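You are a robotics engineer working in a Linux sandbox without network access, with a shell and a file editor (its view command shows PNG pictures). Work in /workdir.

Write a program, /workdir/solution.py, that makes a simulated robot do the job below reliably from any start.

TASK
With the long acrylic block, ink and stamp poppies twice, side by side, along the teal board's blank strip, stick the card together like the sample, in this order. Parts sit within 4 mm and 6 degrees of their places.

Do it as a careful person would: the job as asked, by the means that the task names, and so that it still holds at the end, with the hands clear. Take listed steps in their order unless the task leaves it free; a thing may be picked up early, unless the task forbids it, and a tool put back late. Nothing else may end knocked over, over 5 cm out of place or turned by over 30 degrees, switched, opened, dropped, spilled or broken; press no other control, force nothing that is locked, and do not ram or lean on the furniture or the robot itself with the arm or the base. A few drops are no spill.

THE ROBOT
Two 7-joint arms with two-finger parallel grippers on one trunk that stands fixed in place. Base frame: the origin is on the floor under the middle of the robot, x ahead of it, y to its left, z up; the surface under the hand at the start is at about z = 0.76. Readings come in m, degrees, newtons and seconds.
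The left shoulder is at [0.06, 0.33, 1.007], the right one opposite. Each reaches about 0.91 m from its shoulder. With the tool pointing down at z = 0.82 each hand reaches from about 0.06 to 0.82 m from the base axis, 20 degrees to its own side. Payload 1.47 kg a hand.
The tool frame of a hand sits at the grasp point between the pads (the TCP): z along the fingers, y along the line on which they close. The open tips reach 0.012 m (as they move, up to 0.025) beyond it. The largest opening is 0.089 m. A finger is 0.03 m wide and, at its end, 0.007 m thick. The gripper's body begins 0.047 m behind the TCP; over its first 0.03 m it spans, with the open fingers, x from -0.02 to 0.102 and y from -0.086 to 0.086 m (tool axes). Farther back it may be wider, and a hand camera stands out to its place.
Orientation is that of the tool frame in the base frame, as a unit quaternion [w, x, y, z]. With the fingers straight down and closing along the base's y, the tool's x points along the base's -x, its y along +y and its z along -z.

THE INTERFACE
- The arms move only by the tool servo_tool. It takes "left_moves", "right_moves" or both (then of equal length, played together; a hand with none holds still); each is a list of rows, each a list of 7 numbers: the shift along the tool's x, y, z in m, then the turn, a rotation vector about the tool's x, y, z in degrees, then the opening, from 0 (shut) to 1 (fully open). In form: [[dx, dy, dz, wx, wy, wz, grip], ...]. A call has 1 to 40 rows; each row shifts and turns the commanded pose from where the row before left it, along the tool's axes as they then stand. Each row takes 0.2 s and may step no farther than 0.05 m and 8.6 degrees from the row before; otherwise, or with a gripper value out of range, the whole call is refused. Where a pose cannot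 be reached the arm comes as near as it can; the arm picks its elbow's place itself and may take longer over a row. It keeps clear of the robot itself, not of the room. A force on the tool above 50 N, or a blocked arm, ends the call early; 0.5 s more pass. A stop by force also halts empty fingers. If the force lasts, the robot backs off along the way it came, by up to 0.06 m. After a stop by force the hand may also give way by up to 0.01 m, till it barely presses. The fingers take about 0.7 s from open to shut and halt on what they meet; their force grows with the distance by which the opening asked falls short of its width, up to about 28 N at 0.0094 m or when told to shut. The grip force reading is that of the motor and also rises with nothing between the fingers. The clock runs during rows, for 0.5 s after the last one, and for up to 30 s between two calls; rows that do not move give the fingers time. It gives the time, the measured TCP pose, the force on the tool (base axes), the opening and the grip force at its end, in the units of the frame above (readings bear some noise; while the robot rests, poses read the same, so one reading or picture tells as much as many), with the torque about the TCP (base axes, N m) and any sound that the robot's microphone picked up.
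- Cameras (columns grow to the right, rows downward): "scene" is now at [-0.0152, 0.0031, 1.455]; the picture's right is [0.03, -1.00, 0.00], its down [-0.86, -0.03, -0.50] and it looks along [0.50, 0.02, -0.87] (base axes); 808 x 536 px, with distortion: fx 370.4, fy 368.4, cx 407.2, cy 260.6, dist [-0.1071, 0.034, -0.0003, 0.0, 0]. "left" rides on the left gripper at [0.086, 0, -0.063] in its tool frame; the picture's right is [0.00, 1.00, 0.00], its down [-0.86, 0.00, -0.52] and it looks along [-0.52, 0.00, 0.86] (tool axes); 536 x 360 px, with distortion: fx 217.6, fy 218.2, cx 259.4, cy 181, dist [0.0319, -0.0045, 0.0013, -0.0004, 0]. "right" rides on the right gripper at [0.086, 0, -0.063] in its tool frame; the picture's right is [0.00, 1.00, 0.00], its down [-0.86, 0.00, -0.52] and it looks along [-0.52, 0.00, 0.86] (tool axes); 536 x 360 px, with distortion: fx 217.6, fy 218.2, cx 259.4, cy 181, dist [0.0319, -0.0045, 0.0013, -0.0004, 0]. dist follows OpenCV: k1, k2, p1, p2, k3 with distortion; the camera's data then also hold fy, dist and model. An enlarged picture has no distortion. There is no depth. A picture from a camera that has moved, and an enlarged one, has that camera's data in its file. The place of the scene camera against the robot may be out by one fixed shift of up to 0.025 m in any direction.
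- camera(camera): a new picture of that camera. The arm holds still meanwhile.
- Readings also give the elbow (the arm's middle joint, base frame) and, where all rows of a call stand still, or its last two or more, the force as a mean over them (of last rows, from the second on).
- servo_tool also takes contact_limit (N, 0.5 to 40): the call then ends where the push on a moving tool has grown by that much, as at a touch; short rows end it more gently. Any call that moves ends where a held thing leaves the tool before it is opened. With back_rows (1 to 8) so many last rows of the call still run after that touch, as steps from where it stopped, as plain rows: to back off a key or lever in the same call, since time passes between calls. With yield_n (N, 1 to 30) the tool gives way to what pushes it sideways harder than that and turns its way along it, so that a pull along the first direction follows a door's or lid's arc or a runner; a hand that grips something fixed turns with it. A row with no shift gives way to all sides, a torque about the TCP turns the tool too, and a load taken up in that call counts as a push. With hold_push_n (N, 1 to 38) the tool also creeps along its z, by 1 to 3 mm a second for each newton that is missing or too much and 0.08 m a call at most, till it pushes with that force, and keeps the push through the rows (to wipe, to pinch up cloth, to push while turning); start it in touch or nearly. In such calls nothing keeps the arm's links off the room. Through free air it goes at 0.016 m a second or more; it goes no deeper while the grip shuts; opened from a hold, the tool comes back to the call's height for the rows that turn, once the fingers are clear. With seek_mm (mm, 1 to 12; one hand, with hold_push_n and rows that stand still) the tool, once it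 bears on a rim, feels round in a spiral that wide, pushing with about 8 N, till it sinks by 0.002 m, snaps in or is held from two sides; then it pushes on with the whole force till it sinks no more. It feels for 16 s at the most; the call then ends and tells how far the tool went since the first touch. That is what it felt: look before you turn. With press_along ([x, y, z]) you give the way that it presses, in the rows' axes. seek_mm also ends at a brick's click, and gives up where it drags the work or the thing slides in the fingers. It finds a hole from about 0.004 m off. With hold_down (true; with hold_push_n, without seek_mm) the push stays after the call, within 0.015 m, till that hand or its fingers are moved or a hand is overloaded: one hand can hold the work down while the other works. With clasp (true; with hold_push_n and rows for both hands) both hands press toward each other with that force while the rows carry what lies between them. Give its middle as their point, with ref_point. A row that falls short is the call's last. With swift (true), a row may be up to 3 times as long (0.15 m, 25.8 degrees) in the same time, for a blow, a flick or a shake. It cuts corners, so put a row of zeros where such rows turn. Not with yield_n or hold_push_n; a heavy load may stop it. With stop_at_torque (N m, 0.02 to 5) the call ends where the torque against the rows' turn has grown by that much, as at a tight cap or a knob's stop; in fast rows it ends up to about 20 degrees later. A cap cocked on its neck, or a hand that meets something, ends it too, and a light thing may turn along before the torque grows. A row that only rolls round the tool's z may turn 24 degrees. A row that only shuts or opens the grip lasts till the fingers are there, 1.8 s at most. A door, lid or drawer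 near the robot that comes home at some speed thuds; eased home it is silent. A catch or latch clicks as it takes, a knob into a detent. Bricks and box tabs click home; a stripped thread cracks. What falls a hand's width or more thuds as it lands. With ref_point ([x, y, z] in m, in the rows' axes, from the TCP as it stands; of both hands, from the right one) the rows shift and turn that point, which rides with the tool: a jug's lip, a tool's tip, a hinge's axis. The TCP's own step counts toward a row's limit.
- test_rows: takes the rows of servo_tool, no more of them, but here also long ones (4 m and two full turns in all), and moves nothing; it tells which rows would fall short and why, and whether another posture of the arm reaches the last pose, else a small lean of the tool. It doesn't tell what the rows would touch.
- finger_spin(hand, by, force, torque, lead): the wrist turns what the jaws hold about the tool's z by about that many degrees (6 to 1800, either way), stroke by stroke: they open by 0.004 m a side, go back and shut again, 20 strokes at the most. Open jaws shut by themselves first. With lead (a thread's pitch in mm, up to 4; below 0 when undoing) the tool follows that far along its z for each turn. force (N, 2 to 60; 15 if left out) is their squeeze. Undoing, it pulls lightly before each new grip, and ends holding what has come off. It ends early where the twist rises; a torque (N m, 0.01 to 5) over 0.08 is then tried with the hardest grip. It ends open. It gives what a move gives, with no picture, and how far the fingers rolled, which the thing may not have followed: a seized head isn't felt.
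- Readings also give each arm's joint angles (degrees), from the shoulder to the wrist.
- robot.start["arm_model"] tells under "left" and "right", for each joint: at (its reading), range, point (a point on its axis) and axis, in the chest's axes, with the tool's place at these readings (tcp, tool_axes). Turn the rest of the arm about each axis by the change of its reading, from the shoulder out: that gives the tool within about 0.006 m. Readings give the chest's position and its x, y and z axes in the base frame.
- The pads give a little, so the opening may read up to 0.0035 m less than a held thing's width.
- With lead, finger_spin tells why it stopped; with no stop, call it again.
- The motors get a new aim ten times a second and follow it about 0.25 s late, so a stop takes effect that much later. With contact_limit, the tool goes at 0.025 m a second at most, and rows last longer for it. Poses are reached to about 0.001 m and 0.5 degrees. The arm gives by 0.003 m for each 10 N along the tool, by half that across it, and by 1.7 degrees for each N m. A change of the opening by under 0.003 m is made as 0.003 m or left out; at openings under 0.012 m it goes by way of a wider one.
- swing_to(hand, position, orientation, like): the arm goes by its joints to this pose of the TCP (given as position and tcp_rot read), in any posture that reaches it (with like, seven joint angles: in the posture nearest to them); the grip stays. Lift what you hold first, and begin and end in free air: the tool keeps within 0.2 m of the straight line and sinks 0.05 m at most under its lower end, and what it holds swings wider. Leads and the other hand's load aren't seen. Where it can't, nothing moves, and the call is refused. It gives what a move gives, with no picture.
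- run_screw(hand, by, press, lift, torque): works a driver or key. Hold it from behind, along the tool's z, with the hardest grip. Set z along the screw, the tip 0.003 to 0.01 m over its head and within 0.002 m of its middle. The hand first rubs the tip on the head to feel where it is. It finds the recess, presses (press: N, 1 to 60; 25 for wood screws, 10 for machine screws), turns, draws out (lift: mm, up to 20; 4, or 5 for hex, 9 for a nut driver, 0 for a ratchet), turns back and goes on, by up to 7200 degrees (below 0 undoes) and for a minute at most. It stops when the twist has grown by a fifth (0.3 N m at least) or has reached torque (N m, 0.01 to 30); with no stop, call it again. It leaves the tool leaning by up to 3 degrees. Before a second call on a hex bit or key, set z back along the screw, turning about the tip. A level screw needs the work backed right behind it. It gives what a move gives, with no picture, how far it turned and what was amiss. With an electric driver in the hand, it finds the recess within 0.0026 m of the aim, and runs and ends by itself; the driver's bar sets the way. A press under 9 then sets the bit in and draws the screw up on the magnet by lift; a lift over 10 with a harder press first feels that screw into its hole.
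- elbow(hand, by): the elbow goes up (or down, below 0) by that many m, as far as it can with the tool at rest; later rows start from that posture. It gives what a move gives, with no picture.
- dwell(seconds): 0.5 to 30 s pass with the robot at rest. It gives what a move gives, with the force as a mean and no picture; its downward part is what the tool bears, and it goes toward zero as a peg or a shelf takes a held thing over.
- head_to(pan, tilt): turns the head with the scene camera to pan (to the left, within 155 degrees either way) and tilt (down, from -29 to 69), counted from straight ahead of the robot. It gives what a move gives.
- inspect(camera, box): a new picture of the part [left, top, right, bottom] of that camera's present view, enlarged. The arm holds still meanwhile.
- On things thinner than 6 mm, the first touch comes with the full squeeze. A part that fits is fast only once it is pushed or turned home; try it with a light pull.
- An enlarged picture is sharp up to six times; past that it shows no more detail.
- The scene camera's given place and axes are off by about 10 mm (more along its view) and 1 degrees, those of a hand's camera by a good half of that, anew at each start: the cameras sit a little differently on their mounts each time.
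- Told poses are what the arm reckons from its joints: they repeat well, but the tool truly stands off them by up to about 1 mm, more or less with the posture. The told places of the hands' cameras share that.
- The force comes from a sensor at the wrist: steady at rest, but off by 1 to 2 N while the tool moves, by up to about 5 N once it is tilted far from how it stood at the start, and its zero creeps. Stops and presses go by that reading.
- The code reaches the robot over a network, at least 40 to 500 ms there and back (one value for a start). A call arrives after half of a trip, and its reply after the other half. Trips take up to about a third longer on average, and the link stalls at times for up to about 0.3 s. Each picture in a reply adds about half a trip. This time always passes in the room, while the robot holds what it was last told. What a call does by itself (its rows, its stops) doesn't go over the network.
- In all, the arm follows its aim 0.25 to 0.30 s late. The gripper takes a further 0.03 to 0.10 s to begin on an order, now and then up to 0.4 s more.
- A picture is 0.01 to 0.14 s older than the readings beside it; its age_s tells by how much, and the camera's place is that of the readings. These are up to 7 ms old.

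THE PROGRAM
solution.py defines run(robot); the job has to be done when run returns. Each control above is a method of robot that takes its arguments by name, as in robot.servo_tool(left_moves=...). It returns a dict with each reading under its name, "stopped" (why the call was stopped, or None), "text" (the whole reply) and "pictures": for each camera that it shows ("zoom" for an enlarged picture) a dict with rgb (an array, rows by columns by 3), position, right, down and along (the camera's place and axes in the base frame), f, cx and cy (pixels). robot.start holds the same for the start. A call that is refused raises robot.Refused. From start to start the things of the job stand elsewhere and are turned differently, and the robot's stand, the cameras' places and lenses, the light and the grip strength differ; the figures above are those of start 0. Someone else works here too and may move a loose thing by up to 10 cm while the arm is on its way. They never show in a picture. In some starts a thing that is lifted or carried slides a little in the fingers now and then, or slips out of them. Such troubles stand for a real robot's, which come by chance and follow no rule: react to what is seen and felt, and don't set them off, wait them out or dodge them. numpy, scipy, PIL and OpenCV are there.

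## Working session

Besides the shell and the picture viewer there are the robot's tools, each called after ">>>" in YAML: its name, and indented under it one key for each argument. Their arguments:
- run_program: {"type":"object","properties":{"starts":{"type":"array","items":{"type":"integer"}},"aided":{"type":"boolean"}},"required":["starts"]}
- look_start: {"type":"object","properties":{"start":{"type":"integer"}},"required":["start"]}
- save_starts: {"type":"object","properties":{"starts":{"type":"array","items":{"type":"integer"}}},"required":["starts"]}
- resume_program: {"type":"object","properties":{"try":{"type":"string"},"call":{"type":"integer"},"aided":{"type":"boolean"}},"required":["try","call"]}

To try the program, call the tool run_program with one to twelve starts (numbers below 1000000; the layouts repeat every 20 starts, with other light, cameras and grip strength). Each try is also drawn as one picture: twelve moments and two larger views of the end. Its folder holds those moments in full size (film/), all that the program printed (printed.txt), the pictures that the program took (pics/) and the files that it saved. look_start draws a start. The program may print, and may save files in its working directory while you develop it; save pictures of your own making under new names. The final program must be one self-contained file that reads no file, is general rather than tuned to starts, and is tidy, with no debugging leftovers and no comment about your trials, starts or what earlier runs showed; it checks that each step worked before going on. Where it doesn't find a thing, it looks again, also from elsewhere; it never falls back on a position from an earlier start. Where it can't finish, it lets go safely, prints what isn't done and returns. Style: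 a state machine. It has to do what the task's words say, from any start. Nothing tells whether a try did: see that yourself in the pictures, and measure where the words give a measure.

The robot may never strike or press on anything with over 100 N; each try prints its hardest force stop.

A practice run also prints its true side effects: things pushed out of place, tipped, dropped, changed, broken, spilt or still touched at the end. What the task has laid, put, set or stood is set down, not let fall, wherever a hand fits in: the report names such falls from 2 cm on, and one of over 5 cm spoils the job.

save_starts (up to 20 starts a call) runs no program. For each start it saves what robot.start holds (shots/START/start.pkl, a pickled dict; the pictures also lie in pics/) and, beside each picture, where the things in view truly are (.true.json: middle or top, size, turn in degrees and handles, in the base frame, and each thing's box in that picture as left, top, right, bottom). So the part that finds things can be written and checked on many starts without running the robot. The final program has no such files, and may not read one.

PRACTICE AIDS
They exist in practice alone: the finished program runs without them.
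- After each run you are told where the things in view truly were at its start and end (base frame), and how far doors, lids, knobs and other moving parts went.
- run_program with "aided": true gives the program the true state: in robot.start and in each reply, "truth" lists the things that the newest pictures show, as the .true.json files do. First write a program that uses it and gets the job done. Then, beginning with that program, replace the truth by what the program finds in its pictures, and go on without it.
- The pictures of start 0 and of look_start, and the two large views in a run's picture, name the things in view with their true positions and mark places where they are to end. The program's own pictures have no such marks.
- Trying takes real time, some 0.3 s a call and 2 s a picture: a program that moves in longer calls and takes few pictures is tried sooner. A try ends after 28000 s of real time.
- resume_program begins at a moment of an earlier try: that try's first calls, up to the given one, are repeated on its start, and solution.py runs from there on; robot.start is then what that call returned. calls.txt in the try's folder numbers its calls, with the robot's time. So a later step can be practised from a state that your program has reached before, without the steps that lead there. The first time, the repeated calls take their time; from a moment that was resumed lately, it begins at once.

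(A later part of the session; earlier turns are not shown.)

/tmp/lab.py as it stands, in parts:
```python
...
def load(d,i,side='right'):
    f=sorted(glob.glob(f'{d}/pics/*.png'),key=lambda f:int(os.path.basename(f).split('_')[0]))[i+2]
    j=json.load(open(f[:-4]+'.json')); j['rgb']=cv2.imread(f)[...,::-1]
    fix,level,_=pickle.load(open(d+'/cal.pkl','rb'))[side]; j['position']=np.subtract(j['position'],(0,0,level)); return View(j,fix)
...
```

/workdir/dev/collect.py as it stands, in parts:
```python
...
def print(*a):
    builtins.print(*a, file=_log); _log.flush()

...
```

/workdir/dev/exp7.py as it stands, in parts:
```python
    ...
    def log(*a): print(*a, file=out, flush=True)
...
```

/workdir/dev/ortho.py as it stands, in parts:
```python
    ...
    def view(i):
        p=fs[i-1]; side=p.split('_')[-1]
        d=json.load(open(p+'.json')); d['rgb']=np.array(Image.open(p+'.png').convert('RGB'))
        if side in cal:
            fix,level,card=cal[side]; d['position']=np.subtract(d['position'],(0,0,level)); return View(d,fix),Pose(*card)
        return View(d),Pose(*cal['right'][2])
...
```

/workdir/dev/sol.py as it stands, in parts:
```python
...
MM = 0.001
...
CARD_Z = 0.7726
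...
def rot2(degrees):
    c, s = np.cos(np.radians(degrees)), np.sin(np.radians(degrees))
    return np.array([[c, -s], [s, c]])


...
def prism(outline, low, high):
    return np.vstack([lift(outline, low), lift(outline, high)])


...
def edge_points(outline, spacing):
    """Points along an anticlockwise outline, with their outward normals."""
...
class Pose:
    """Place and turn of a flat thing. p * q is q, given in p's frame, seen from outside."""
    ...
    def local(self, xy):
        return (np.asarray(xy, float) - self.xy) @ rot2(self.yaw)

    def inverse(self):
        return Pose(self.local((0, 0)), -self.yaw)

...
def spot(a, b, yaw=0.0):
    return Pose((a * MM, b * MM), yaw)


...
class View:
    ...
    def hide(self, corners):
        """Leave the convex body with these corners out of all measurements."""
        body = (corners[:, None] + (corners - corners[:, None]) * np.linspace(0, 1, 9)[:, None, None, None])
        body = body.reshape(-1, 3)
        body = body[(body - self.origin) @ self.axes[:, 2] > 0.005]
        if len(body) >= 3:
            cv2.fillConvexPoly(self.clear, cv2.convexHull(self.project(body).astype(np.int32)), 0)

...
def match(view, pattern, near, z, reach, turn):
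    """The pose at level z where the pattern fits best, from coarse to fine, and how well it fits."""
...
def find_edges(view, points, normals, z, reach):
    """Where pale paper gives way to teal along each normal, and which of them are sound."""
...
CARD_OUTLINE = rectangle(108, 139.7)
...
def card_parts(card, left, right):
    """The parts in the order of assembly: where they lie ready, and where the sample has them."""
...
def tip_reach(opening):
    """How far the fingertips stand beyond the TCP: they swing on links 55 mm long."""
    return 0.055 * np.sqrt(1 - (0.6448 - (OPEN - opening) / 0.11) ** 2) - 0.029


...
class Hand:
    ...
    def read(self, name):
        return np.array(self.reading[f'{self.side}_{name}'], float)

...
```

```bash
cd /workdir; sed -n 300,600p dev/parts/p5_job.py; cat dev/wrap.py
```

```text
    def card_has_moved(self, hand, view):
        """Over the card, bring its pose up to date from a view; True if it had to be sought from above."""
        old = hand.card
        if depth_in(CARD_OUTLINE, old.local(hand.pose.xy)) < 0:
            return False
        card, quality = match(view, self.card_pattern, old, CARD_Z, 10 * MM, 4)
        moved = quality < self.card_pattern.least or not card.close_to(old, 4 * MM, 2)
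        if moved:
            card = old
            for reach, turn in ((0.12, 30), (0.02, 5)):
                hand.fly(card * spot(-10, 0, 90 * hand.sign), TRAVEL_Z)
                card, quality = match(self.look_past_load(hand), self.card_pattern, card, CARD_Z, reach, turn)
            if quality < self.card_pattern.least:
                raise Setback('the card is not in sight')
        for either in (self.left, self.right):
            either.card = card * old.inverse() * either.card
        for part in self.parts:
            if part is not self.thing:
                part.pose = card * old.inverse() * part.pose
        return moved and not card.close_to(old, 1.5 * MM, 1)

    def head_view(self, pose, half):
        """An enlarged picture from the head of the square around a pose."""
        whole = View(self.robot.camera(camera='scene')['pictures']['scene'])
        corners = whole.project(lift(pose.xy + rectangle(2, 2) / MM * half, BOARD_Z))
        size = np.array(whole.clear.shape[::-1])
        low = np.clip(corners.min(axis=0), 0, size - 40)
        box = [int(value) for value in (*low, *np.clip(corners.max(axis=0), low + 40, size))]
        return View(self.robot.inspect(camera='scene', box=box)['pictures']['zoom'])

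    def look_past_load(self, hand):
        """A view from a hand, without the thing that it carries."""
        view, load, z = hand.look(), self.thing, hand.position[2]
        if load.held is not None:
            view.hide(prism((hand.pose * load.held).at(1.05 * load.outline), z - load.depth,
                            z - load.hang + load.thickness))
        return view

    def look_for(self, thing):
        return self.hide_lookalikes(self.look_past_load(thing.hand), thing)

    def hide_lookalikes(self, view, thing):
        if thing.place is not None:
            for part in self.parts:
                if part is not thing and part.pattern.colour is thing.pattern.colour:
                    outline = self.seen_by(thing.hand, part).at(part.outline)
                    view.hide(prism(outline, part.base, part.base + part.face))
        return view

    def locate(self, thing):
        """Bring a thing's pose up to date from close by; returns the view that shows it."""
        for _ in range(4):
            if self.block.held is not None:
                self.go_beside(thing)
            else:
                thing.hand.fly(self.best_grip(thing)[0], self.look_height(thing), self.opening_for(thing))
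            view = self.look_for(thing)
            pose, _ = thing.find_in(view, thing.pose, thing.base, 0.03, 12)
            if pose is None:
                self.search(thing)
                continue
            as_expected = pose.close_to(thing.pose, 6 * MM, 8)
            thing.pose = pose
            if as_expected:
                return view
            self.measure_base(thing)
        raise Setback(f'the {thing.name} is not seen clearly')

    def search(self, thing):
        """Look for a thing from above, from several sides, and at last with the head."""
        hand, last = thing.hand, thing.pose
        yaw = hand.yaw if self.block.held is not None else hand.card.yaw + 90 * hand.sign
        supports = (TABLE_Z,) if thing is self.pad else (TABLE_Z, CARD_Z, STAND_Z)
        for a, back in ((0, 0.03), (0.04, 0.11), (0.04, -0.06)):
            hand.fly(Pose(last.xy + (a, 0), yaw) * Pose((-back, 0)), TRAVEL_Z)
            if self.spot_in(self.look_for(thing), thing, last, 0.13, supports):
                break
        else:
            hand.park()
            self.search_with_head(thing)
        self.measure_base(thing)

    def search_with_head(self, thing):
        for x, y in ((0, 0), (0.2, 0), (0, -0.25), (0, 0.25), (0.2, -0.25), (0.2, 0.25)):
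            middle = Pose(thing.pose.xy + (x, y), thing.pose.yaw)
            view = self.hide_lookalikes(self.head_view(middle, 0.2), thing)
            if self.spot_in(view, thing, middle, 0.2, (thing.base,)):
                return
        raise Setback(f'the {thing.name} is nowhere in sight')

    def spot_in(self, view, thing, middle, reach, supports):
        """Search a wide area of a view, at any turn; True if the thing is there."""
        view.hide(prism(thing.hand.card.at(EASEL_OUTLINE), BOARD_Z, EASEL_Z))
        finds = [(*thing.find_in(view, middle, base, reach, 180), base) for base in supports]
        pose, _, base = max(finds, key=lambda find: find[1])
        if pose is not None:
            thing.pose, thing.base = pose, base
        return pose is not None

    def measure_base(self, thing):
        """Find what a thing lies on: at its true height, views from two sides agree on its place."""
        if thing is self.pad:
            return
        hand, views = thing.hand, []
        for side in (1, -1):
            if self.block.held is not None:
                self.go_beside(thing, 20 * MM * (side - 1))
            else:
                grip = self.best_grip(thing)[0]
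                hand.fly(grip * spot(-20, 0) if side < 0 else grip * spot(20, 0), thing.base + 0.12)
            views.append(self.look_for(thing))
        finds = []
        for base in SUPPORTS:
            (first, quality), (second, other) = (thing.find_in(view, thing.pose, base, 0.03, 12) for view in views)
            if first and second:
                finds.append((first.distance(second) / MM - 5 * (quality + other), base, second))
        if finds:
            _, thing.base, thing.pose = min(finds, key=lambda find: find[0])

    def measure_grip(self, thing):
        """See how a thing sits in the fingers that have just closed on it."""
        if thing is self.block:
            return self.watch_block()
        hand = thing.hand
        pose, _ = thing.find_in(self.hide_lookalikes(hand.look(), thing), hand.pose * thing.held, thing.base, 8 * MM, 12)
        if pose is not None:
            thing.held = hand.pose.inverse() * pose

    def watch_block(self):
        """See how the block sits now; its label's size in the picture tells how far it has slid."""
        hand, block = self.right, self.block
        self.check_held(block)
        view, near = hand.look(), hand.pose * block.held

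        def fit(hang):
            return *match(view, self.label_photo, near, hand.position[2] - hang + block.face, 0.014, 6), hang

        best = fit(block.hang)
        for step in (MM, -MM):
            while (other := fit(best[2] + step))[1] > best[1] + 0.002:
                best = other
        if best[1] >= self.label_photo.least:
            block.held, block.hang = hand.pose.inverse() * best[0], best[2]

    def check_held(self, thing):
        if not thing.hand.holding:
            raise Setback(f'the {thing.name} slipped out')

    def judge_prints(self, view):
        for number, place in enumerate(PRINT_PLACES, 1):
            place = self.strip.pose * place
            found, _ = match(view, self.print_pattern, place, self.strip.base + PAPER, 12 * MM, 8)
            if not found.close_to(place, 4 * MM, 6):
                self.flaws.append(f'print {number} is off its place')

    # ------------------------------------------------------------ planning

    def other_hand(self):
        return self.left if self.thing.hand is self.right else self.right

    def use_for(self, thing):
        """The state that goes on with a thing in the hand."""
        if thing is not self.block:
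            return State.LAY
        barely_held = thing.hang - tip_reach(thing.width) > 12 * MM
        return State.PUT_BACK if barely_held else self.block_step

    def seen_by(self, hand, part):
        return hand.card * part.hand.card.inverse() * part.pose

    def in_place(self, part, distance, degrees):
        place = part.hand.card * part.place
        return part.pose.close_to(place, distance, degrees if part.symmetry else 180, part.symmetry or 360)

    def opening_for(self, thing):
        return OPEN if thing is self.block else thing.width + 12 * MM

    def look_height(self, thing):
        return max(thing.base, BOARD_Z) + 0.058

    def carry_height(self, thing):
        return thing.depth + max(BLOCK_CARRY_Z if thing is self.block else PART_CARRY_Z, thing.base + 8 * MM)

    def stuck_outlines(self, hand):
        return [self.seen_by(hand, part).at(part.outline) for part in self.parts if part.pressed]

    def finger_room(self, thing, pose, outlines):
        """How far the fingertips beside a thing stay from these outlines, with the hand at this pose."""
        across = thing.width / 2 / MM + 7
        return min(clearance(pose.at(rectangle(30, 12, (0, side * across))), outlines) for side in (1, -1))

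    def best_grip(self, thing):
        """The hand's pose for taking a thing, and the room that its fingers have there."""
        hand = thing.hand
        others = [part for part in self.parts if part is not thing]
        in_the_way = [self.seen_by(hand, part).at(part.outline) for part in others
                      if part.base + part.face > thing.base + MM]
        if thing.base < STAND_Z or thing.failed_grips:
            in_the_way += [(hand.card * part.stand).at((0.75, 0.9) * part.outline) for part in self.parts]
        choices = []
        for grip in thing.grips():
            pose = (thing.pose * grip).turned_towards(162 * hand.sign, 360)
            if not 35 <= hand.sign * pose.yaw <= 290:
                continue
            room = self.finger_room(thing, pose, in_the_way)
            from_easel = clearance(pose.at(CAMERA_OUTLINE), [hand.card.at(EASEL_OUTLINE)])
            failures = sum(pose.close_to(failed, 12 * MM, 15) for failed in thing.failed_grips)
            merit = (min(room, MM) + 3 * min(from_easel, 6 * MM) - 2 * MM * failures
                     - 0.05 * np.linalg.norm(grip.xy) - 0.002 * MM * abs(pose.yaw - 90 * hand.sign))
            choices.append((merit, pose, room))
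        return max(choices, key=lambda choice: choice[0])[1:]

    def aim_for(self, part):
        """The part's place, eased away from the neighbours that are stuck already."""
        hand = part.hand
        place = hand.card * part.place
        if part.beneath:
            return Pose((place.xy + part.beneath.pose.xy) / 2, place.yaw)
        neighbours = self.stuck_outlines(hand)
        poses = [place * spot(a, 0) for a in sorted(np.arange(-2, 2.1, 0.25), key=abs)]
        return max(poses, key=lambda pose: min(clearance(pose.at(part.outline), neighbours), GAP))

    def hand_pose(self, thing, pose):
        """Where the hand has to be for the thing in it to have this pose."""
        return (pose * thing.held.inverse()).turned_towards(162 * thing.hand.sign, 360)

    # ------------------------------------------------------------ handling

    def go_beside(self, thing, farther=0.0):
        """With the block in hand, go where the camera sees past it to a thing."""
        hand = self.right
        over = self.hand_pose(self.block, Pose(thing.pose.xy, hand.card.yaw))
        aside = (0.09 if thing is self.pad else 0.07) + farther
        hand.rise_to(self.carry_height(self.block))
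        hand.move((Pose(over.at((5 * MM, 0)) + rot2(hand.card.yaw) @ (aside, 0), over.yaw),
                   self.carry_height(self.block)))

    def carry(self, thing, pose):
        """Carry a thing low over a pose."""
        hand, z = thing.hand, self.carry_height(thing)
        hand.rise_to(z)
        goal = self.hand_pose(thing, pose)
        here, there = hand.card.inverse() * hand.pose, hand.card.inverse() * goal
        if thing is not self.block and abs(here.xy[1] - there.xy[1]) > 0.03:
            hand.move(*((hand.card * Pose((LANE, end.xy[1]), end.yaw), z) for end in (here, there)))
        hand.move((goal, z))

    def bring_block(self, pose, base):
        """Carry the block over a pose, and lower it to base until it is seen to hang just there."""
        hand, block = self.right, self.block
        self.carry(block, pose)
        self.watch_block()
        for _ in range(3):
            hang = block.hang
            hand.settle(self.hand_pose(block, pose), base + block.depth)
            self.watch_block()
            if abs(block.hang - hang) < 1.5 * MM and (hand.pose * block.held).close_to(pose, 1 * MM, 1.5):
                break

    def set_stamp_on(self, pose, level):
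        """Lower the stamp straight down until it touches what lies at this pose and level."""
        self.bring_block(pose, level + 6 * MM)
        if not self.right.touch(level + self.block.hang - 4 * MM):
            raise Setback('the stamp met nothing')

    def lift_off(self, hand):
        """Raise the fingertips a little from a part; True if the marks around them stay down."""
        level, corner = hand.position[2] - tip_reach(0), CARD_OUTLINE.max(axis=0)
        around = np.clip(hand.card.local(hand.pose.xy) + rectangle(70, 70), -corner, corner)
        photo = photo_pattern(hand.look(), around, hand.card, level)
        hand.shift((0, 0, 7 * MM))
        view = hand.look()
        resting, *lifted = (match(view, photo, hand.card, level + rise * MM, 0.7 * MM, 0)[1] for rise in (0, 3, 4.5, 6))
        return resting > max(lifted)

    def release(self, thing, base):
        hand = thing.hand
        thing.pose, thing.base, thing.held = hand.pose * thing.held, base, None
        hand.set_opening(OPEN if thing is self.block else thing.width + 3 * MM)
        hand.rise_to(self.look_height(thing))


def run(robot):
    Job(robot).run()


# ======== development wrapper
import time as _time, pickle as _pickle
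_log = open('log.txt', 'w')
def _L(*a):
    print(*a, file=_log); _log.flush()
Pose.__repr__ = lambda s: f'({s.xy[0]*1000:.1f},{s.xy[1]*1000:.1f},{s.yaw:.1f})'
class _Spy:
    def __init__(s, robot):
        s._r = robot; s.start = robot.start; s.Refused = robot.Refused; s.n = 0; s.pics = 0; s.T = {}; s.clock = 0; s.note(robot.start)
    def note(s, r):
        seen = {}
        for t in r.get('truth', []) or []:
            if t['name'] == 'cream card base': s.card = t
            seen.setdefault(t['name'], []).append((*[round(v * 1000) for v in t['centre']], round(t.get('yaw') or 0), round(t.get('tilt') or 0)))
        for k, vs in seen.items():
            old = s.T.setdefault(k, [])
            for v in vs:
                if not any(np.abs(np.subtract(v, o)).max() < (1 if 'acrylic' not in k and 'pad' not in k else 3) for o in old[-6:]):
                    if any(w in k for w in ('acrylic','blank strip','border','banner','poppy c','paper poppy','easel','teal','cream')) or k=='black ink pad': _L(f'      true {k}: {v}')
                    old.append(v)
    def __getattr__(s, name):
        def call(**kw):
            r = getattr(s._r, name)(**kw); s.n += 1
            s.clock = r.get('clock', s.clock)
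            if name in ('camera', 'inspect'): s.pics += 1; _L(f'   pic {s.pics} call {s.n}')
            if r.get('stopped') and 'changed by' not in r['stopped']: _L('   STOP', s.n, r['stopped'])
            for l in r['text'].split('\n'):
                if 'sound' in l or 'heard' in l or 'microphone' in l: _L('   SOUND', l[:150])
            s.note(r); return r
        return call
def _trace(cls, name, before=None, after=None):
    f = getattr(cls, name)
    def g(self, *a, **k):
        if before: before(self, *a, **k)
        try: r = f(self, *a, **k)
        except Setback as e:
            if before: _L('   SETBACK', name, e)
            raise
        if after: after(self, r, *a, **k)
        return r
    setattr(cls, name, g)
for _s in State:
    if _s is not State.DONE:
        _trace(Job, _s.name.lower(), lambda j, _n=_s.name: _L(f'{_n} {j.to_do[0].name if j.to_do else ""} call {j.robot.n} t {j.robot.clock} cpu {_time.process_time():.0f}'))
_r1 = lambda v: np.round(v, 1).tolist()
_trace(Thing, 'find_in', None, lambda t, r, view, near, base, reach, turn: _L(f'   see {t.name} {r[0]} q {r[1]:.2f} near {near} base {base*1000:.1f}' + (f' card {t.hand.card.inverse()*r[0]}' if r[0] else '')))
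_trace(Hand, 'settle', None, lambda h, r, pose, z: _L(f'   settle off {_r1((h.position-lift(pose.xy,z))*1000)} yaw {h.pose.yaw-pose.yaw:.1f} n {h.robot.n} j7 {h.read("joint angles")[6]}'))
_trace(Hand, 'touch', None, lambda h, r, low: _L(f'   touch {r} at {_r1(h.position*1000)} tip {(h.position[2]-tip_reach(h.read("finger_gap")))*1000:.1f} low {low*1000:.1f} F {_r1(h.read("force")-h.tare)}'))
_trace(Hand, 'set_opening', None, lambda h, r, o: _L(f'   open {o*1000:.1f} gap {h.read("finger_gap")*1000:.1f} gf {h.read("grasp_force")} at {_r1(h.position*1000)} F {h.read("force").tolist()}'))
_trace(Job, 'calibrate_hand', None, lambda j, r, h: _L(f'   cal {h.side} {h.card} level {h.level*1000:.1f} fix {_r1(h.fix*1000)}'))
_held = lambda j, r, t=None: (t := t or j.block) and _L(f'   held {t.held} hang {t.hang*1000:.1f} gap {t.hand.read("finger_gap")*1000:.1f} gf {t.hand.read("grasp_force")}')
_trace(Job, 'measure_grip', None, _held); _trace(Job, 'watch_block', None, _held)
_trace(Job, 'aim_for', None, lambda j, r, t: _L(f'   aim {t.hand.card.inverse()*r}'))
_press = Hand.press
def _p(h, force, seconds, rocking=False):
    send, p0, out = h.send, h.position, []
    def s2(rows, **k):
        r = send(rows, **k); out.append(f'{_r1((h.position-p0)*1000)}{_r1(h.read("force")-h.tare)}'); return r
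    h.send = s2
    try: _press(h, force, seconds, rocking)
    finally: del h.send; _L('   press', len(out), ' '.join(out[-2:]).replace(', ', ','))
Hand.press = _p
_match = match
def match(view, pattern, near, z, reach, turn):
    r = _match(view, pattern, near, z, reach, turn)
    if pattern.colour in (pale, teal) or pattern.least == 0.4: _L(f'   match {pattern.colour.__name__} {r[0]} rel {near.inverse()*r[0]} q {r[1]:.2f}')
    if turn == 0 and reach < MM: _L(f'   lift {z*1000:.1f} q {r[1]:.2f}')
    return r
_trace(Job, 'lift_off', None, lambda j, r, h: r or _L('   CLING'))
def _final(job, robot):
    if 'truth' not in robot.start: return
    r = job.robot.camera(camera='scene'); c = job.robot.card; card = Pose(c['centre'][:2], c['yaw'] + 90); out = []
    goals = {'blank strip': [(13.5, 0)], 'red dotted border': [(47.5, 0), (-20.5, 0)], 'green banner': [(-40, 32)], 'red paper poppy': [(-40, -21)],
             'orange paper poppy': [(-40, -52)], 'black poppy centre': [(-40, -21), (-40, -52)]}
    for t in r['truth']:
        if t['name'] in goals:
            p = card.local(t['centre'][:2]) * 1000; g = min(goals[t['name']], key=lambda g: np.linalg.norm(p - g))
            out.append(f"{t['name'].split()[0][:3]}{t['name'].split()[-1][:3]} {p[0]-g[0]:.0f},{p[1]-g[1]:.0f},{t['yaw']-c['yaw']:.0f},z{t['centre'][2]*1000-772:.0f}")
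    _L('FINAL card', c['centre'], c['yaw'], '|', ' | '.join(out))
def run(robot):
    job = Job(_Spy(robot))
    try: job.run()
    finally:
        try: _final(job, robot)
        except Exception as e: _L('no final', repr(e))
        _L('END', job.robot.n, job.robot.pics, job.robot.clock)
        _pickle.dump({h.side: (h.fix, h.level, h.card and (h.card.xy, h.card.yaw)) for h in (job.left, job.right)}, open('cal.pkl', 'wb'))
```

```bash
cd /workdir; cat /tmp/lab.py; cat dev/sum.sh; cat dev/pics.py; ls runs | tail -12; grep -n -A14 "^LAY orange poppy" runs/038_start3/log.txt | cut -c1-170 | head -60
```

```text
import sys,re,glob,os,json,pickle,time,cv2,numpy as np
sys.path.insert(0,'/workdir/dev'); from sol import *
def load(d,i,side='right'):
    f=sorted(glob.glob(f'{d}/pics/*.png'),key=lambda f:int(os.path.basename(f).split('_')[0]))[i+2]
    j=json.load(open(f[:-4]+'.json')); j['rgb']=cv2.imread(f)[...,::-1]
    fix,level,_=pickle.load(open(d+'/cal.pkl','rb'))[side]; j['position']=np.subtract(j['position'],(0,0,level)); return View(j,fix)
if __name__=='__main__':
  for d in sys.argv[1:]:
    L=open(d+'/log.txt').read().split('\n'); photo=None; print(d); n=0
    for k,l in enumerate(L):
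        m=re.match(r'\s+pic (\d+)',l)
        if m: pic=int(m[1]); first=True
        m=re.match(r'\s+see acrylic block (\S+) q (\S+) near \((.*)\) base (\S+)',l)
        if m and L[k+1].startswith('PICK') and photo is None:
            p=[float(x) for x in m[1][1:-1].split(',')]; photo=photo_pattern(load(d,pic),LABEL_OUTLINE,spot(*p),LABEL_Z); continue
        if m and photo and first and float(m[4])>770:
            first=False; n+=1
            if n%2: continue
            near=spot(*[float(x) for x in m[3].split(',')]); v=load(d,pic); t=time.time()
            r=[match(v,photo,near,float(m[4])*MM+0.004-s*MM,0.012,5) for s in (-3,-1.5,0,1.5,3,4.5,6)]
            b=int(np.argmax([x[1] for x in r])); rel=near.inverse()*r[b][0]
            print(' ',pic,'old q',m[2],' '.join('%.3f'%x[1] for x in r),'best',b-2,np.round(rel.xy*1000,1),'%.1f'%rel.yaw,'%.2fs'%((time.time()-t)/7))
#!/bin/bash
for d in /workdir/runs/$1_start*; do echo "== $(basename $d)"; grep -E "^FINAL|^END|SETBACK|CLING|cal |no final|SOUND" $d/log.txt | cut -c1-230; grep "match inked" $d/log.txt | tail -2 | sed 's/.*rel/   print/' | tr '\n' ' '; echo; done
import sys,glob,cv2,numpy as np,os
d=sys.argv[1]; calls=[int(x) for x in sys.argv[2].split(',')]; w=int(sys.argv[3]) if len(sys.argv)>3 else 536; cols=int(sys.argv[4]) if len(sys.argv)>4 else 3
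ims=[]
for c in calls:
    f=sorted(glob.glob(f'{d}/pics/*.png'),key=lambda f:int(os.path.basename(f).split('_')[0]))[c+2]; im=cv2.imread(f); s=min(w/im.shape[1],w*0.672/im.shape[0])
    im=cv2.resize(im,None,fx=s,fy=s,interpolation=cv2.INTER_AREA); o=np.zeros((int(w*0.672)+1,w+1,3),np.uint8); o[:im.shape[0],:im.shape[1]]=im
    cv2.putText(o,str(c),(4,16),0,0.55,(0,255,255),2); ims.append(o)
while len(ims)%cols and len(ims)>cols: ims.append(ims[0]*0)
cv2.imwrite('/tmp/a.png',np.vstack([np.hstack(ims[i:i+cols]) for i in range(0,len(ims),cols)]))
031_start12
032_start12
033_start0
034_start12
035_start0
036_start0
037_start0
038_start0
038_start12
038_start2
038_start3
039_start3
376:LAY orange poppy call 408 t 545.9 cpu 33
377-   aim (-41.5,-52.0,0.0)
378-      true orange paper poppy: (465, 109, 796, -90, 0)
379-      true orange paper poppy: (406, 109, 795, -90, 0)
380-   aim (-41.5,-52.0,0.0)
381-      true orange paper poppy: (406, 109, 788, -90, 0)
382-   pic 75 call 412
383-   match pale (449.6,160.1,0.0) rel (3.0,-0.0,-0.4) q 0.76
384-   aim (-41.5,-52.0,0.0)
385-      true orange paper poppy: (409, 109, 788, -91, 0)
386-   aim (-41.5,-52.0,0.0)
387-      true orange paper poppy: (409, 108, 788, -91, 0)
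388-      true orange paper poppy: (408, 109, 787, -91, 0)
389-      true orange paper poppy: (408, 108, 787, -91, 0)
390-   settle off [-0.5, -0.7, -0.3] yaw -0.0 n 417 j7 -79.2
--
545:LAY orange poppy's centre call 552 t 745.4 cpu 38
546-   aim (-39.5,-52.1,0.0)
547-      true black poppy centre: (466, 111, 793, -89, 1)
548-      true black poppy centre: (407, 109, 793, -89, 1)
549-   aim (-39.5,-52.1,0.0)
550-      true black poppy centre: (408, 109, 788, -89, 0)
551-   pic 98 call 556
552-   match pale (448.6,159.3,0.4) rel (2.4,-2.6,-1.6) q 0.74
553-   aim (-39.5,-52.1,0.0)
554-      true black poppy centre: (409, 108, 788, -90, 0)
555-   aim (-39.5,-52.1,0.0)
556-      true black poppy centre: (428, 358, 781, -90, 0)
557-   settle off [0.3, -0.1, -0.3] yaw 0.1 n 558 j7 -63.7
558-      true red paper poppy: (406, 139, 775, -89, 5)
559-      true orange paper poppy: (407, 108, 776, -91, 0)
```

```bash
cd /workdir; python3 dev/pics.py runs/038_start3 73,75,76,98,99,100 536 3; grep -E "match pale|cal |true cream" runs/038_start3/log.txt | cut -c1-140
```

```text
      true cream card base: (445, 160, 772, -90, 0)
   match pale (438.0,151.6,0.5) rel (-12.0,5.1,1.2) q 0.89
   match pale (440.1,155.1,0.2) rel (2.1,3.5,-0.3) q 0.77
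   match pale (439.0,153.2,0.4) rel (1.0,1.6,-0.1) q 0.85
   match pale (450.0,151.7,0.7) rel (12.0,0.0,0.2) q 0.82
   match pale (438.9,164.6,0.7) rel (1.0,12.9,0.2) q 0.83
   cal left (445.1,158.8,0.4) level -0.9 fix [-4.1, 0.4, 8.6, -12.2, -9.0, -1.8]
   match pale (442.0,160.0,0.6) rel (-3.0,1.2,0.2) q 0.77
   match pale (444.3,160.8,-0.0) rel (2.3,0.8,-0.6) q 0.62
   match pale (443.0,160.0,0.3) rel (1.0,-0.0,-0.3) q 0.74
   match pale (446.7,161.8,-0.6) rel (4.7,1.7,-1.2) q 0.73
   match pale (445.1,155.4,0.3) rel (3.0,-4.6,-0.3) q 0.73
   cal right (445.4,158.7,0.2) level -1.1 fix [2.9, -0.4, 9.1, 3.3, 0.9, 0.4]
   match pale (446.1,159.9,0.4) rel (0.7,1.3,0.2) q 0.90
   match pale (445.6,159.2,0.4) rel (-0.5,-0.8,0.0) q 0.94
   match pale (446.1,158.7,0.4) rel (0.5,-0.5,0.0) q 0.94
   match pale (445.3,159.2,0.0) rel (-0.7,0.5,-0.4) q 0.98
   match pale (445.3,159.2,0.6) rel (-0.0,0.0,0.6) q 0.96
   match pale (445.3,159.2,0.6) rel (0.0,0.0,0.0) q 0.96
   match pale (446.1,159.2,0.2) rel (0.8,0.0,-0.4) q 0.90
   match pale (446.1,158.7,0.2) rel (0.0,-0.5,0.0) q 0.90
   match pale (446.8,159.9,0.2) rel (0.8,1.2,0.0) q 0.90
   match pale (449.6,160.1,0.0) rel (3.0,-0.0,-0.4) q 0.76
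   match pale (445.8,160.0,0.6) rel (-3.7,-0.1,0.6) q 0.89
   match pale (445.3,159.5,0.6) rel (-0.5,-0.5,0.0) q 0.88
   match pale (447.0,160.3,0.8) rel (1.7,0.8,0.2) q 0.83
   match pale (445.0,159.8,0.4) rel (-2.0,-0.5,-0.4) q 0.93
   match pale (445.0,159.3,0.4) rel (0.0,-0.5,0.0) q 0.90
   match pale (449.8,159.4,1.0) rel (4.7,0.1,0.6) q 0.84
   match pale (446.7,158.8,0.5) rel (1.6,-0.5,0.1) q 0.87
   match pale (446.1,159.3,1.0) rel (-0.5,0.5,0.5) q 0.88
   match pale (446.0,162.3,2.0) rel (-0.1,3.0,1.0) q 0.77
   match pale (446.1,161.8,2.0) rel (0.0,-0.5,0.0) q 0.79
   match pale (448.6,159.3,0.4) rel (2.4,-2.6,-1.6) q 0.74
   match pale (445.6,159.2,1.0) rel (-3.0,-0.0,0.6) q 0.74
   match pale (445.1,159.2,0.6) rel (-0.5,0.0,-0.4) q 0.77
      true cream card base: (444, 160, 772, -90, 0)
   match pale (448.1,159.2,-0.0) rel (3.0,-0.0,-0.6) q 0.77
      true cream card base: (444, 159, 772, -90, 0)
   match pale (445.1,158.6,0.6) rel (-3.0,-0.5,0.6) q 0.76
   match pale (446.8,159.4,0.4) rel (1.8,0.7,-0.2) q 0.78
   match pale (444.3,159.3,1.0) rel (-2.5,-0.0,0.6) q 0.75
   match pale (447.3,159.3,0.8) rel (3.0,-0.0,-0.2) q 0.74
   match pale (444.8,159.2,1.0) rel (-2.5,-0.0,0.2) q 0.77
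   match pale (447.3,159.2,0.4) rel (2.5,-0.0,-0.6) q 0.86
   match pale (444.3,159.2,1.0) rel (-3.0,-0.0,0.6) q 0.76
   match pale (447.3,159.2,0.4) rel (3.0,-0.0,-0.6) q 0.74
   match pale (444.8,159.1,1.0) rel (-2.5,-0.0,0.6) q 0.75
      true cream card base: (443, 159, 775, -89, 4)
      true cream card base: (444, 159, 772, -90, 1)
   match pale (444.8,159.3,0.8) rel (-0.0,0.2,-0.2) q 0.77
```

View /tmp/a.png

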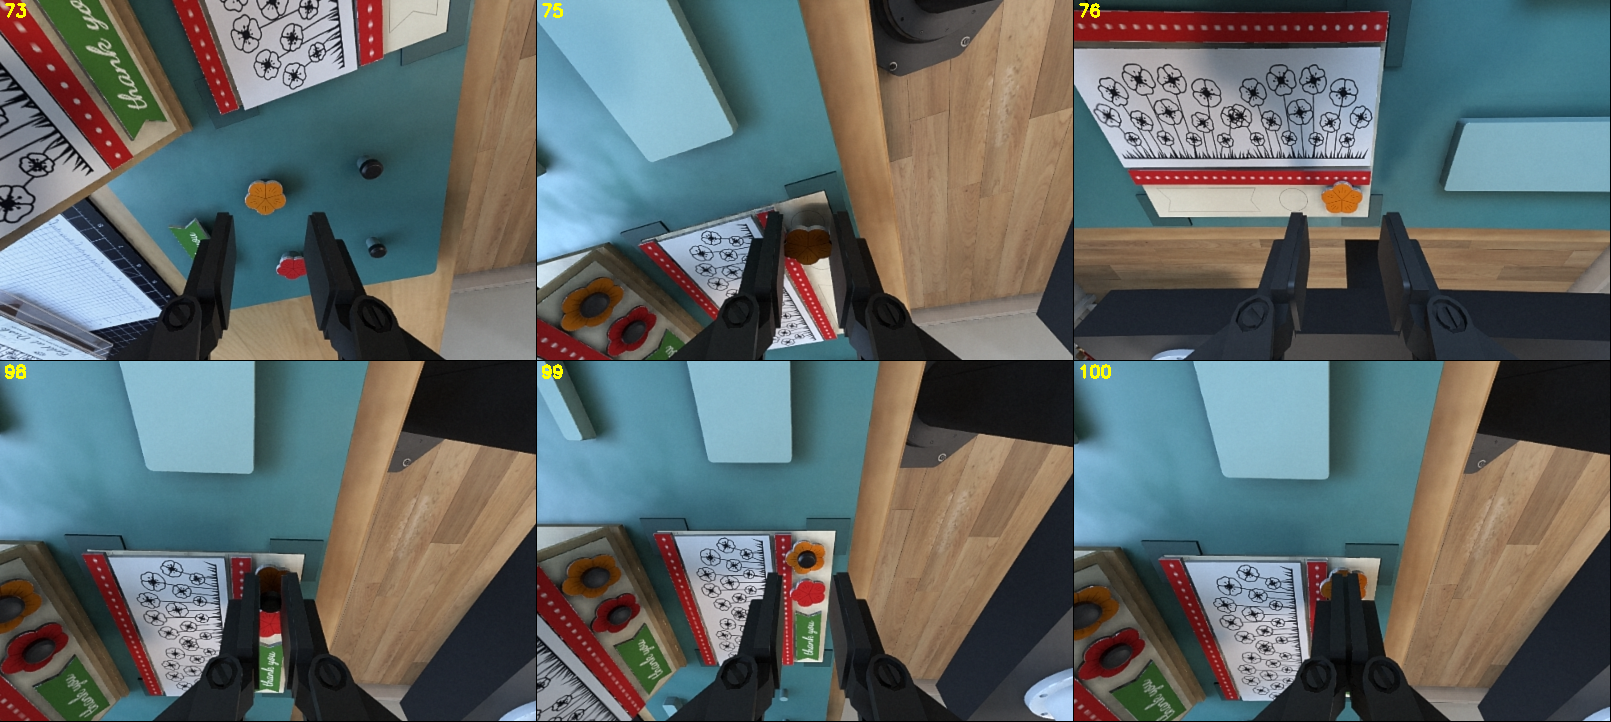

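```bash
cd /workdir; cat > /tmp/cardfit.py <<'EOF'
import sys; sys.path.insert(0,'/tmp')
from lab import *
def fit_card(view, card, prior=0.3):
    points, normals = edge_points(CARD_OUTLINE, 1.5 * MM)
    start = card
    for reach in (3 * MM, 1.5 * MM):
        found, sound = find_edges(view, card.at(points), normals @ rot2(card.yaw).T, CARD_Z, reach)
        def misfit(x):
            gaps = np.sum(((start * spot(*x)).local(found[sound]) - points[sound]) * normals[sound], axis=1) / MM
            return np.r_[gaps, prior * x]
        fit = least_squares(misfit, np.zeros(3), loss='cauchy', f_scale=0.4)
        card = start * spot(*fit.x)
    return card, sound, found, fit.fun
class H: pass
parts = card_parts(Pose(), None, None)
def fingers(view, gap):
    p=view.picture; R,D,A=[np.array(p[k]) for k in ('right','down','along')]
    x=-0.86*D-0.52*A; z=-0.52*D+0.86*A; x/=np.linalg.norm(x); z/=np.linalg.norm(z); M=np.array([x,R,z]).T
    tcp=np.array(p['position'])-M@(0.086,0,-0.063); tip=tip_reach(gap)
    finger = np.array([(x, y, z) for half, thick, z in ((0.014, 0.009, tip), (0.018, 0.016, tip - 0.03),(0.02, 0.03, -0.06)) for x in (-half, half) for y in (gap / 2, gap / 2 + thick)])
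    for s in (1,-1): view.hide(tcp+(finger*(1,s,1))@M.T)
    return tcp
for d in sys.argv[1:]:
    L=open(d+'/log.txt').read().split('\n'); cal=pickle.load(open(d+'/cal.pkl','rb')); laid={}; state=None; c0={}; print(d)
    for k,l in enumerate(L):
        m=re.match(r'\s+cal (\w+) \((.*?)\)',l)
        if m: c0[m[1]]=spot(*[float(x) for x in m[2].split(',')]); print(l[:40])
        m=re.match(r'([A-Z_]+) (.*) call',l)
        if m: state,name=m[1],m[2]
        m=re.match(r'\s+pic (\d+)',l)
        if m: pic=int(m[1])
        m=re.match(r'\s+true cream card base: (.*)',l)
        if m: print('   true',m[1])
        m=re.match(r'\s+see (.*?) \((.*?)\) q .* base (\S+)',l)
        if m and state=='FIND' and float(m[3])<777 and m[1]==name and name!='acrylic block': laid[name]=(spot(*[float(x) for x in m[2].split(',')]),float(m[3])*MM)
        m=re.match(r'\s+match pale \((.*?)\)',l)
        if m and state in('LAY','FIND'):
            part=[p for p in parts if p.name==name][0]; side='right' if parts.index(part)<3 else 'left'
            v=load(d,pic,side); tcp=fingers(v, part.width+(0 if state=='LAY' else 12*MM))
            if state=='LAY': v.hide(prism((c0[side]*part.place).at(1.1*part.outline),part.place_z+7*MM,part.place_z+7*MM+GRIP if (GRIP:=9*MM) else 0))
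            for p in parts:
                if p.name in laid: v.hide(prism(laid[p.name][0].at(p.outline),laid[p.name][1],laid[p.name][1]+p.thickness))
            card,sound,found,res=fit_card(v,c0[side]); rel=c0[side].inverse()*card; old=c0[side].inverse()*spot(*[float(x) for x in m[1].split(',')])
            at=lambda r:np.round((r.at(part.place.xy)-part.place.xy)*1000,1)
            print(f'  {pic:4d} {state:5s}{name:24s} n {sound.sum():3d} good {np.sum(np.abs(res)<.5)-3:3d} edge {np.round(rel.xy*1000,1)} {rel.yaw:5.1f} at part {at(rel)}   corr at part {at(old)} {old.yaw:.1f}')
EOF
python3 /tmp/cardfit.py runs/038_start3 runs/038_start12 2>&1 | cut -c1-150
```

```text
runs/038_start3
   true (445, 160, 772, -90, 0)
   cal left (445.1,158.8,0.4) level -0.9
   cal right (445.4,158.7,0.2) level -1.
    48 LAY  strip                    n 120 good  76 edge [ 0.8 -0.2]   0.1 at part [ 0.8 -0.2]   corr at part [0.7 1.2] 0.2
    49 FIND strip                    n 208 good 208 edge [ 0.  -0.1]   0.0 at part [ 0.  -0.1]   corr at part [0.2 0.5] 0.2
    54 FIND strip                    n 211 good 207 edge [ 0.5 -0.4]   0.0 at part [ 0.5 -0.4]   corr at part [0.7 0. ] 0.2
    57 LAY  lower border             n 181 good 117 edge [-0.6  0.2]   0.1 at part [-0.6  0.2]   corr at part [-0.1  0.6] -0.2
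    58 FIND lower border             n 188 good 187 edge [-0.1 -0.5]  -0.0 at part [-0.1 -0.5]   corr at part [-0.1  0.4] 0.4
    63 FIND lower border             n 190 good 190 edge [-0.2 -0.4]   0.1 at part [-0.2 -0.5]   corr at part [-0.1  0.4] 0.4
    66 LAY  upper border             n 125 good 110 edge [ 0.5 -0. ]   0.0 at part [ 0.5 -0. ]   corr at part [0.7 0.5] 0.0
    67 FIND upper border             n 122 good 121 edge [-0.1 -1. ]  -0.1 at part [-0.1 -1.1]   corr at part [ 0.7 -0. ] 0.0
    72 FIND upper border             n 121 good 113 edge [ 0.8 -0.1]  -0.2 at part [ 0.8 -0.3]   corr at part [1.4 1.2] 0.0
    75 LAY  orange poppy             n  28 good  28 edge [-0.2  0.5]  -0.2 at part [-0.3  0.6]   corr at part [4.1 1.5] -0.4
    76 FIND orange poppy             n 114 good 114 edge [0.1 0.5]  -0.2 at part [-0.1  0.6]   corr at part [0.9 1.1] 0.2
    79 FIND orange poppy             n 114 good 114 edge [-0.1  0.3]  -0.1 at part [-0.2  0.3]   corr at part [0.4 0.6] 0.2
    82 LAY  red poppy                n  85 good  85 edge [-0.4  0.6]  -0.1 at part [-0.4  0.6]   corr at part [2.1 1.2] 0.4
    83 FIND red poppy                n 122 good 121 edge [-0.1  0.2]  -0.1 at part [-0.1  0.3]   corr at part [-0.1  1. ] 0.0
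    86 FIND red poppy                n 119 good 119 edge [0.1 0.1]  -0.1 at part [0.  0.1]   corr at part [-0.1  0.5] 0.0
    89 LAY  banner                   n  38 good  31 edge [0.4 0.2]   0.1 at part [0.3 0.2]   corr at part [4.4 0.1] 0.6
    90 LAY  banner                   n  67 good  67 edge [ 0.2 -0.1]  -0.1 at part [ 0.2 -0. ]   corr at part [ 1.5 -0.1] 0.1
    91 LAY  banner                   n  68 good  66 edge [-0.1 -0.3]   0.1 at part [-0.1 -0.3]   corr at part [0.7 0.1] 0.6
    92 FIND banner                   n 109 good 108 edge [0.2 0.1]  -0.0 at part [0.2 0.1]   corr at part [0.  2.4] 1.6
    95 FIND banner                   n 108 good 108 edge [ 0. -0.]  -0.0 at part [ 0. -0.]   corr at part [0.1 1.9] 1.6
    98 LAY  orange poppy's centre    n  34 good  34 edge [-0.5  0.3]   0.0 at part [-0.5  0.3]   corr at part [3.5 0.5] 0.0
    99 FIND orange poppy's centre    n  91 good  90 edge [-0.6 -0.1]   0.0 at part [-0.6 -0.1]   corr at part [ 1. -0.] 0.6
   102 FIND orange poppy's centre    n  91 good  90 edge [-0.6  0. ]  -0.0 at part [-0.6  0. ]   corr at part [0.2 0.3] 0.2
   true (444, 160, 772, -90, 0)
   105 LAY  red poppy's centre       n  53 good  51 edge [-1.  -0.1]   0.1 at part [-1.  -0.2]   corr at part [2.9 0.7] -0.4
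   true (444, 159, 772, -90, 0)
   106 FIND red poppy's centre       n  89 good  89 edge [-0.8 -0.6]   0.1 at part [-0.8 -0.6]   corr at part [ 0.1 -0.3] 0.2
   108 LAY  red poppy's centre       n  49 good  49 edge [-1.4 -0.1]   0.1 at part [-1.4 -0.2]   corr at part [1.7 0.6] 0.0
   109 FIND red poppy's centre       n  95 good  87 edge [-1.4  0. ]   0.1 at part [-1.3 -0.1]   corr at part [-0.6  0.1] 0.6
   111 LAY  red poppy's centre       n  47 good  47 edge [-1.   0.1]   0.3 at part [-0.9 -0.1]   corr at part [2.4 0.2] 0.4
   112 FIND red poppy's centre       n 100 good  98 edge [-0.9 -0.2]   0.2 at part [-0.8 -0.3]   corr at part [-0.1 -0. ] 0.6
   114 LAY  red poppy's centre       n  52 good  51 edge [-1.2 -0.1]   0.1 at part [-1.2 -0.2]   corr at part [2.2 0.4] 0.0
   115 FIND red poppy's centre       n  98 good  93 edge [-1.3 -0.5]   0.1 at part [-1.2 -0.6]   corr at part [-0.6 -0. ] 0.6
   117 LAY  red poppy's centre       n  54 good  54 edge [-1.  -0.3]   0.2 at part [-0.9 -0.4]   corr at part [2.2 0.4] 0.0
   118 FIND red poppy's centre       n  94 good  85 edge [-0.8 -0.1]   0.1 at part [-0.7 -0.2]   corr at part [-0.1 -0.1] 0.6
   true (443, 159, 775, -89, 4)
   true (444, 159, 772, -90, 1)
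   123 FIND red poppy's centre       n 109 good 107 edge [-1.   0.1]   0.2 at part [-1.  -0.1]   corr at part [-0.1  0.2] 0.4
runs/038_start12
   true (295, 60, 772, -90, 0)
   cal left (295.7,60.0,0.1) level -1.0 
   cal right (295.6,60.5,-0.1) level -0.
    50 LAY  strip                    n 122 good 118 edge [ 0.1 -0.4]   0.1 at part [ 0.1 -0.3]   corr at part [0. 0.] 0.0
    51 FIND strip                    n 207 good 203 edge [0.2 0.1]   0.0 at part [0.2 0.1]   corr at part [0. 0.] 0.0
    56 FIND strip                    n 208 good 203 edge [ 0.  -0.1]   0.0 at part [ 0.  -0.1]   corr at part [0. 0.] 0.0
    59 LAY  lower border             n 182 good 167 edge [-0.4  0.7]   0.2 at part [-0.4  0.6]   corr at part [-0.5  0.8] 0.0
    60 FIND lower border             n 186 good 185 edge [0.1 0.1]   0.1 at part [0.1 0.1]   corr at part [ 0.2 -0.1] 0.4
    65 FIND lower border             n 186 good 178 edge [0.  0.1]   0.1 at part [0.  0.1]   corr at part [ 0.2 -0.1] 0.4
    68 LAY  upper border             n 126 good 120 edge [0.2 0.1]  -0.0 at part [0.2 0.1]   corr at part [0.2 0.8] 0.0
    69 FIND upper border             n 126 good 114 edge [0.3 0.3]  -0.0 at part [0.3 0.3]   corr at part [0.7 0.8] 0.0
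   true (295, 60, 775, -90, 3)
    76 FIND upper border             n 126 good 115 edge [ 0.1 -0.2]  -0.0 at part [ 0.1 -0.3]   corr at part [0.7 0.3] 0.0
    79 LAY  orange poppy             n  26 good  26 edge [ 0.  -0.1]  -0.2 at part [-0.1 -0. ]   corr at part [4.  0.5] 0.2
    80 FIND orange poppy             n 108 good 100 edge [-0.3 -0.2]  -0.1 at part [-0.4 -0.1]   corr at part [0.2 1. ] 0.2
    83 FIND orange poppy             n 107 good  94 edge [-0.1 -0.1]  -0.1 at part [-0.2 -0. ]   corr at part [0.7 1. ] 0.2
    86 LAY  red poppy                n  76 good  76 edge [-0.2  0.5]   0.1 at part [-0.2  0.5]   corr at part [1.9 0.8] 0.4
    87 FIND red poppy                n 115 good 115 edge [0.1 0.4]   0.1 at part [0.1 0.4]   corr at part [-0.1  0.8] 0.4
    90 FIND red poppy                n  79 good  79 edge [-0.1  0.4]   0.1 at part [-0.1  0.3]   corr at part [-0.2  0.6] 0.0
    93 LAY  banner                   n  58 good  44 edge [-0.5  0.3]  -0.0 at part [-0.4  0.3]   corr at part [3.5 0.1] 0.0
    94 FIND banner                   n 123 good 123 edge [0.1 0.2]   0.1 at part [0.1 0.1]   corr at part [0.7 0.9] 0.6
    97 FIND banner                   n 120 good 116 edge [0.5 0. ]   0.1 at part [ 0.4 -0.1]   corr at part [0.9 0.7] 0.2
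   100 LAY  orange poppy's centre    n  26 good  26 edge [-0.3 -0. ]   0.2 at part [-0.1 -0.2]   corr at part [ 3. -0.] 0.0
   101 FIND orange poppy's centre    n  62 good  59 edge [-0.3 -0.2]   0.1 at part [-0.2 -0.3]   corr at part [ 1.  -0.2] 0.6
   104 FIND orange poppy's centre    n  75 good  75 edge [-0.2 -0.3]   0.1 at part [-0.1 -0.4]   corr at part [1.3 0. ] 1.0
   107 LAY  red poppy's centre       n  52 good  52 edge [-0.1 -0.3]   0.1 at part [-0.1 -0.3]   corr at part [2.2 0.2] 0.0
   108 FIND red poppy's centre       n  70 good  63 edge [ 0.  -0.1]   0.2 at part [ 0.1 -0.3]   corr at part [1.  0.1] 0.2
   true (294, 60, 772, -90, 0)
   110 LAY  red poppy's centre       n  42 good  42 edge [-0.1  0.4]  -0.1 at part [-0.1  0.4]   corr at part [2.1 0.5] -0.2
   111 FIND red poppy's centre       n  75 good  67 edge [-0.6  0.6]   0.3 at part [-0.5  0.4]   corr at part [0.5 0.4] 0.4
   114 FIND red poppy's centre       n  76 good  68 edge [-0.7  0.3]   0.2 at part [-0.7  0.1]   corr at part [0.2 0.1] 0.8
```

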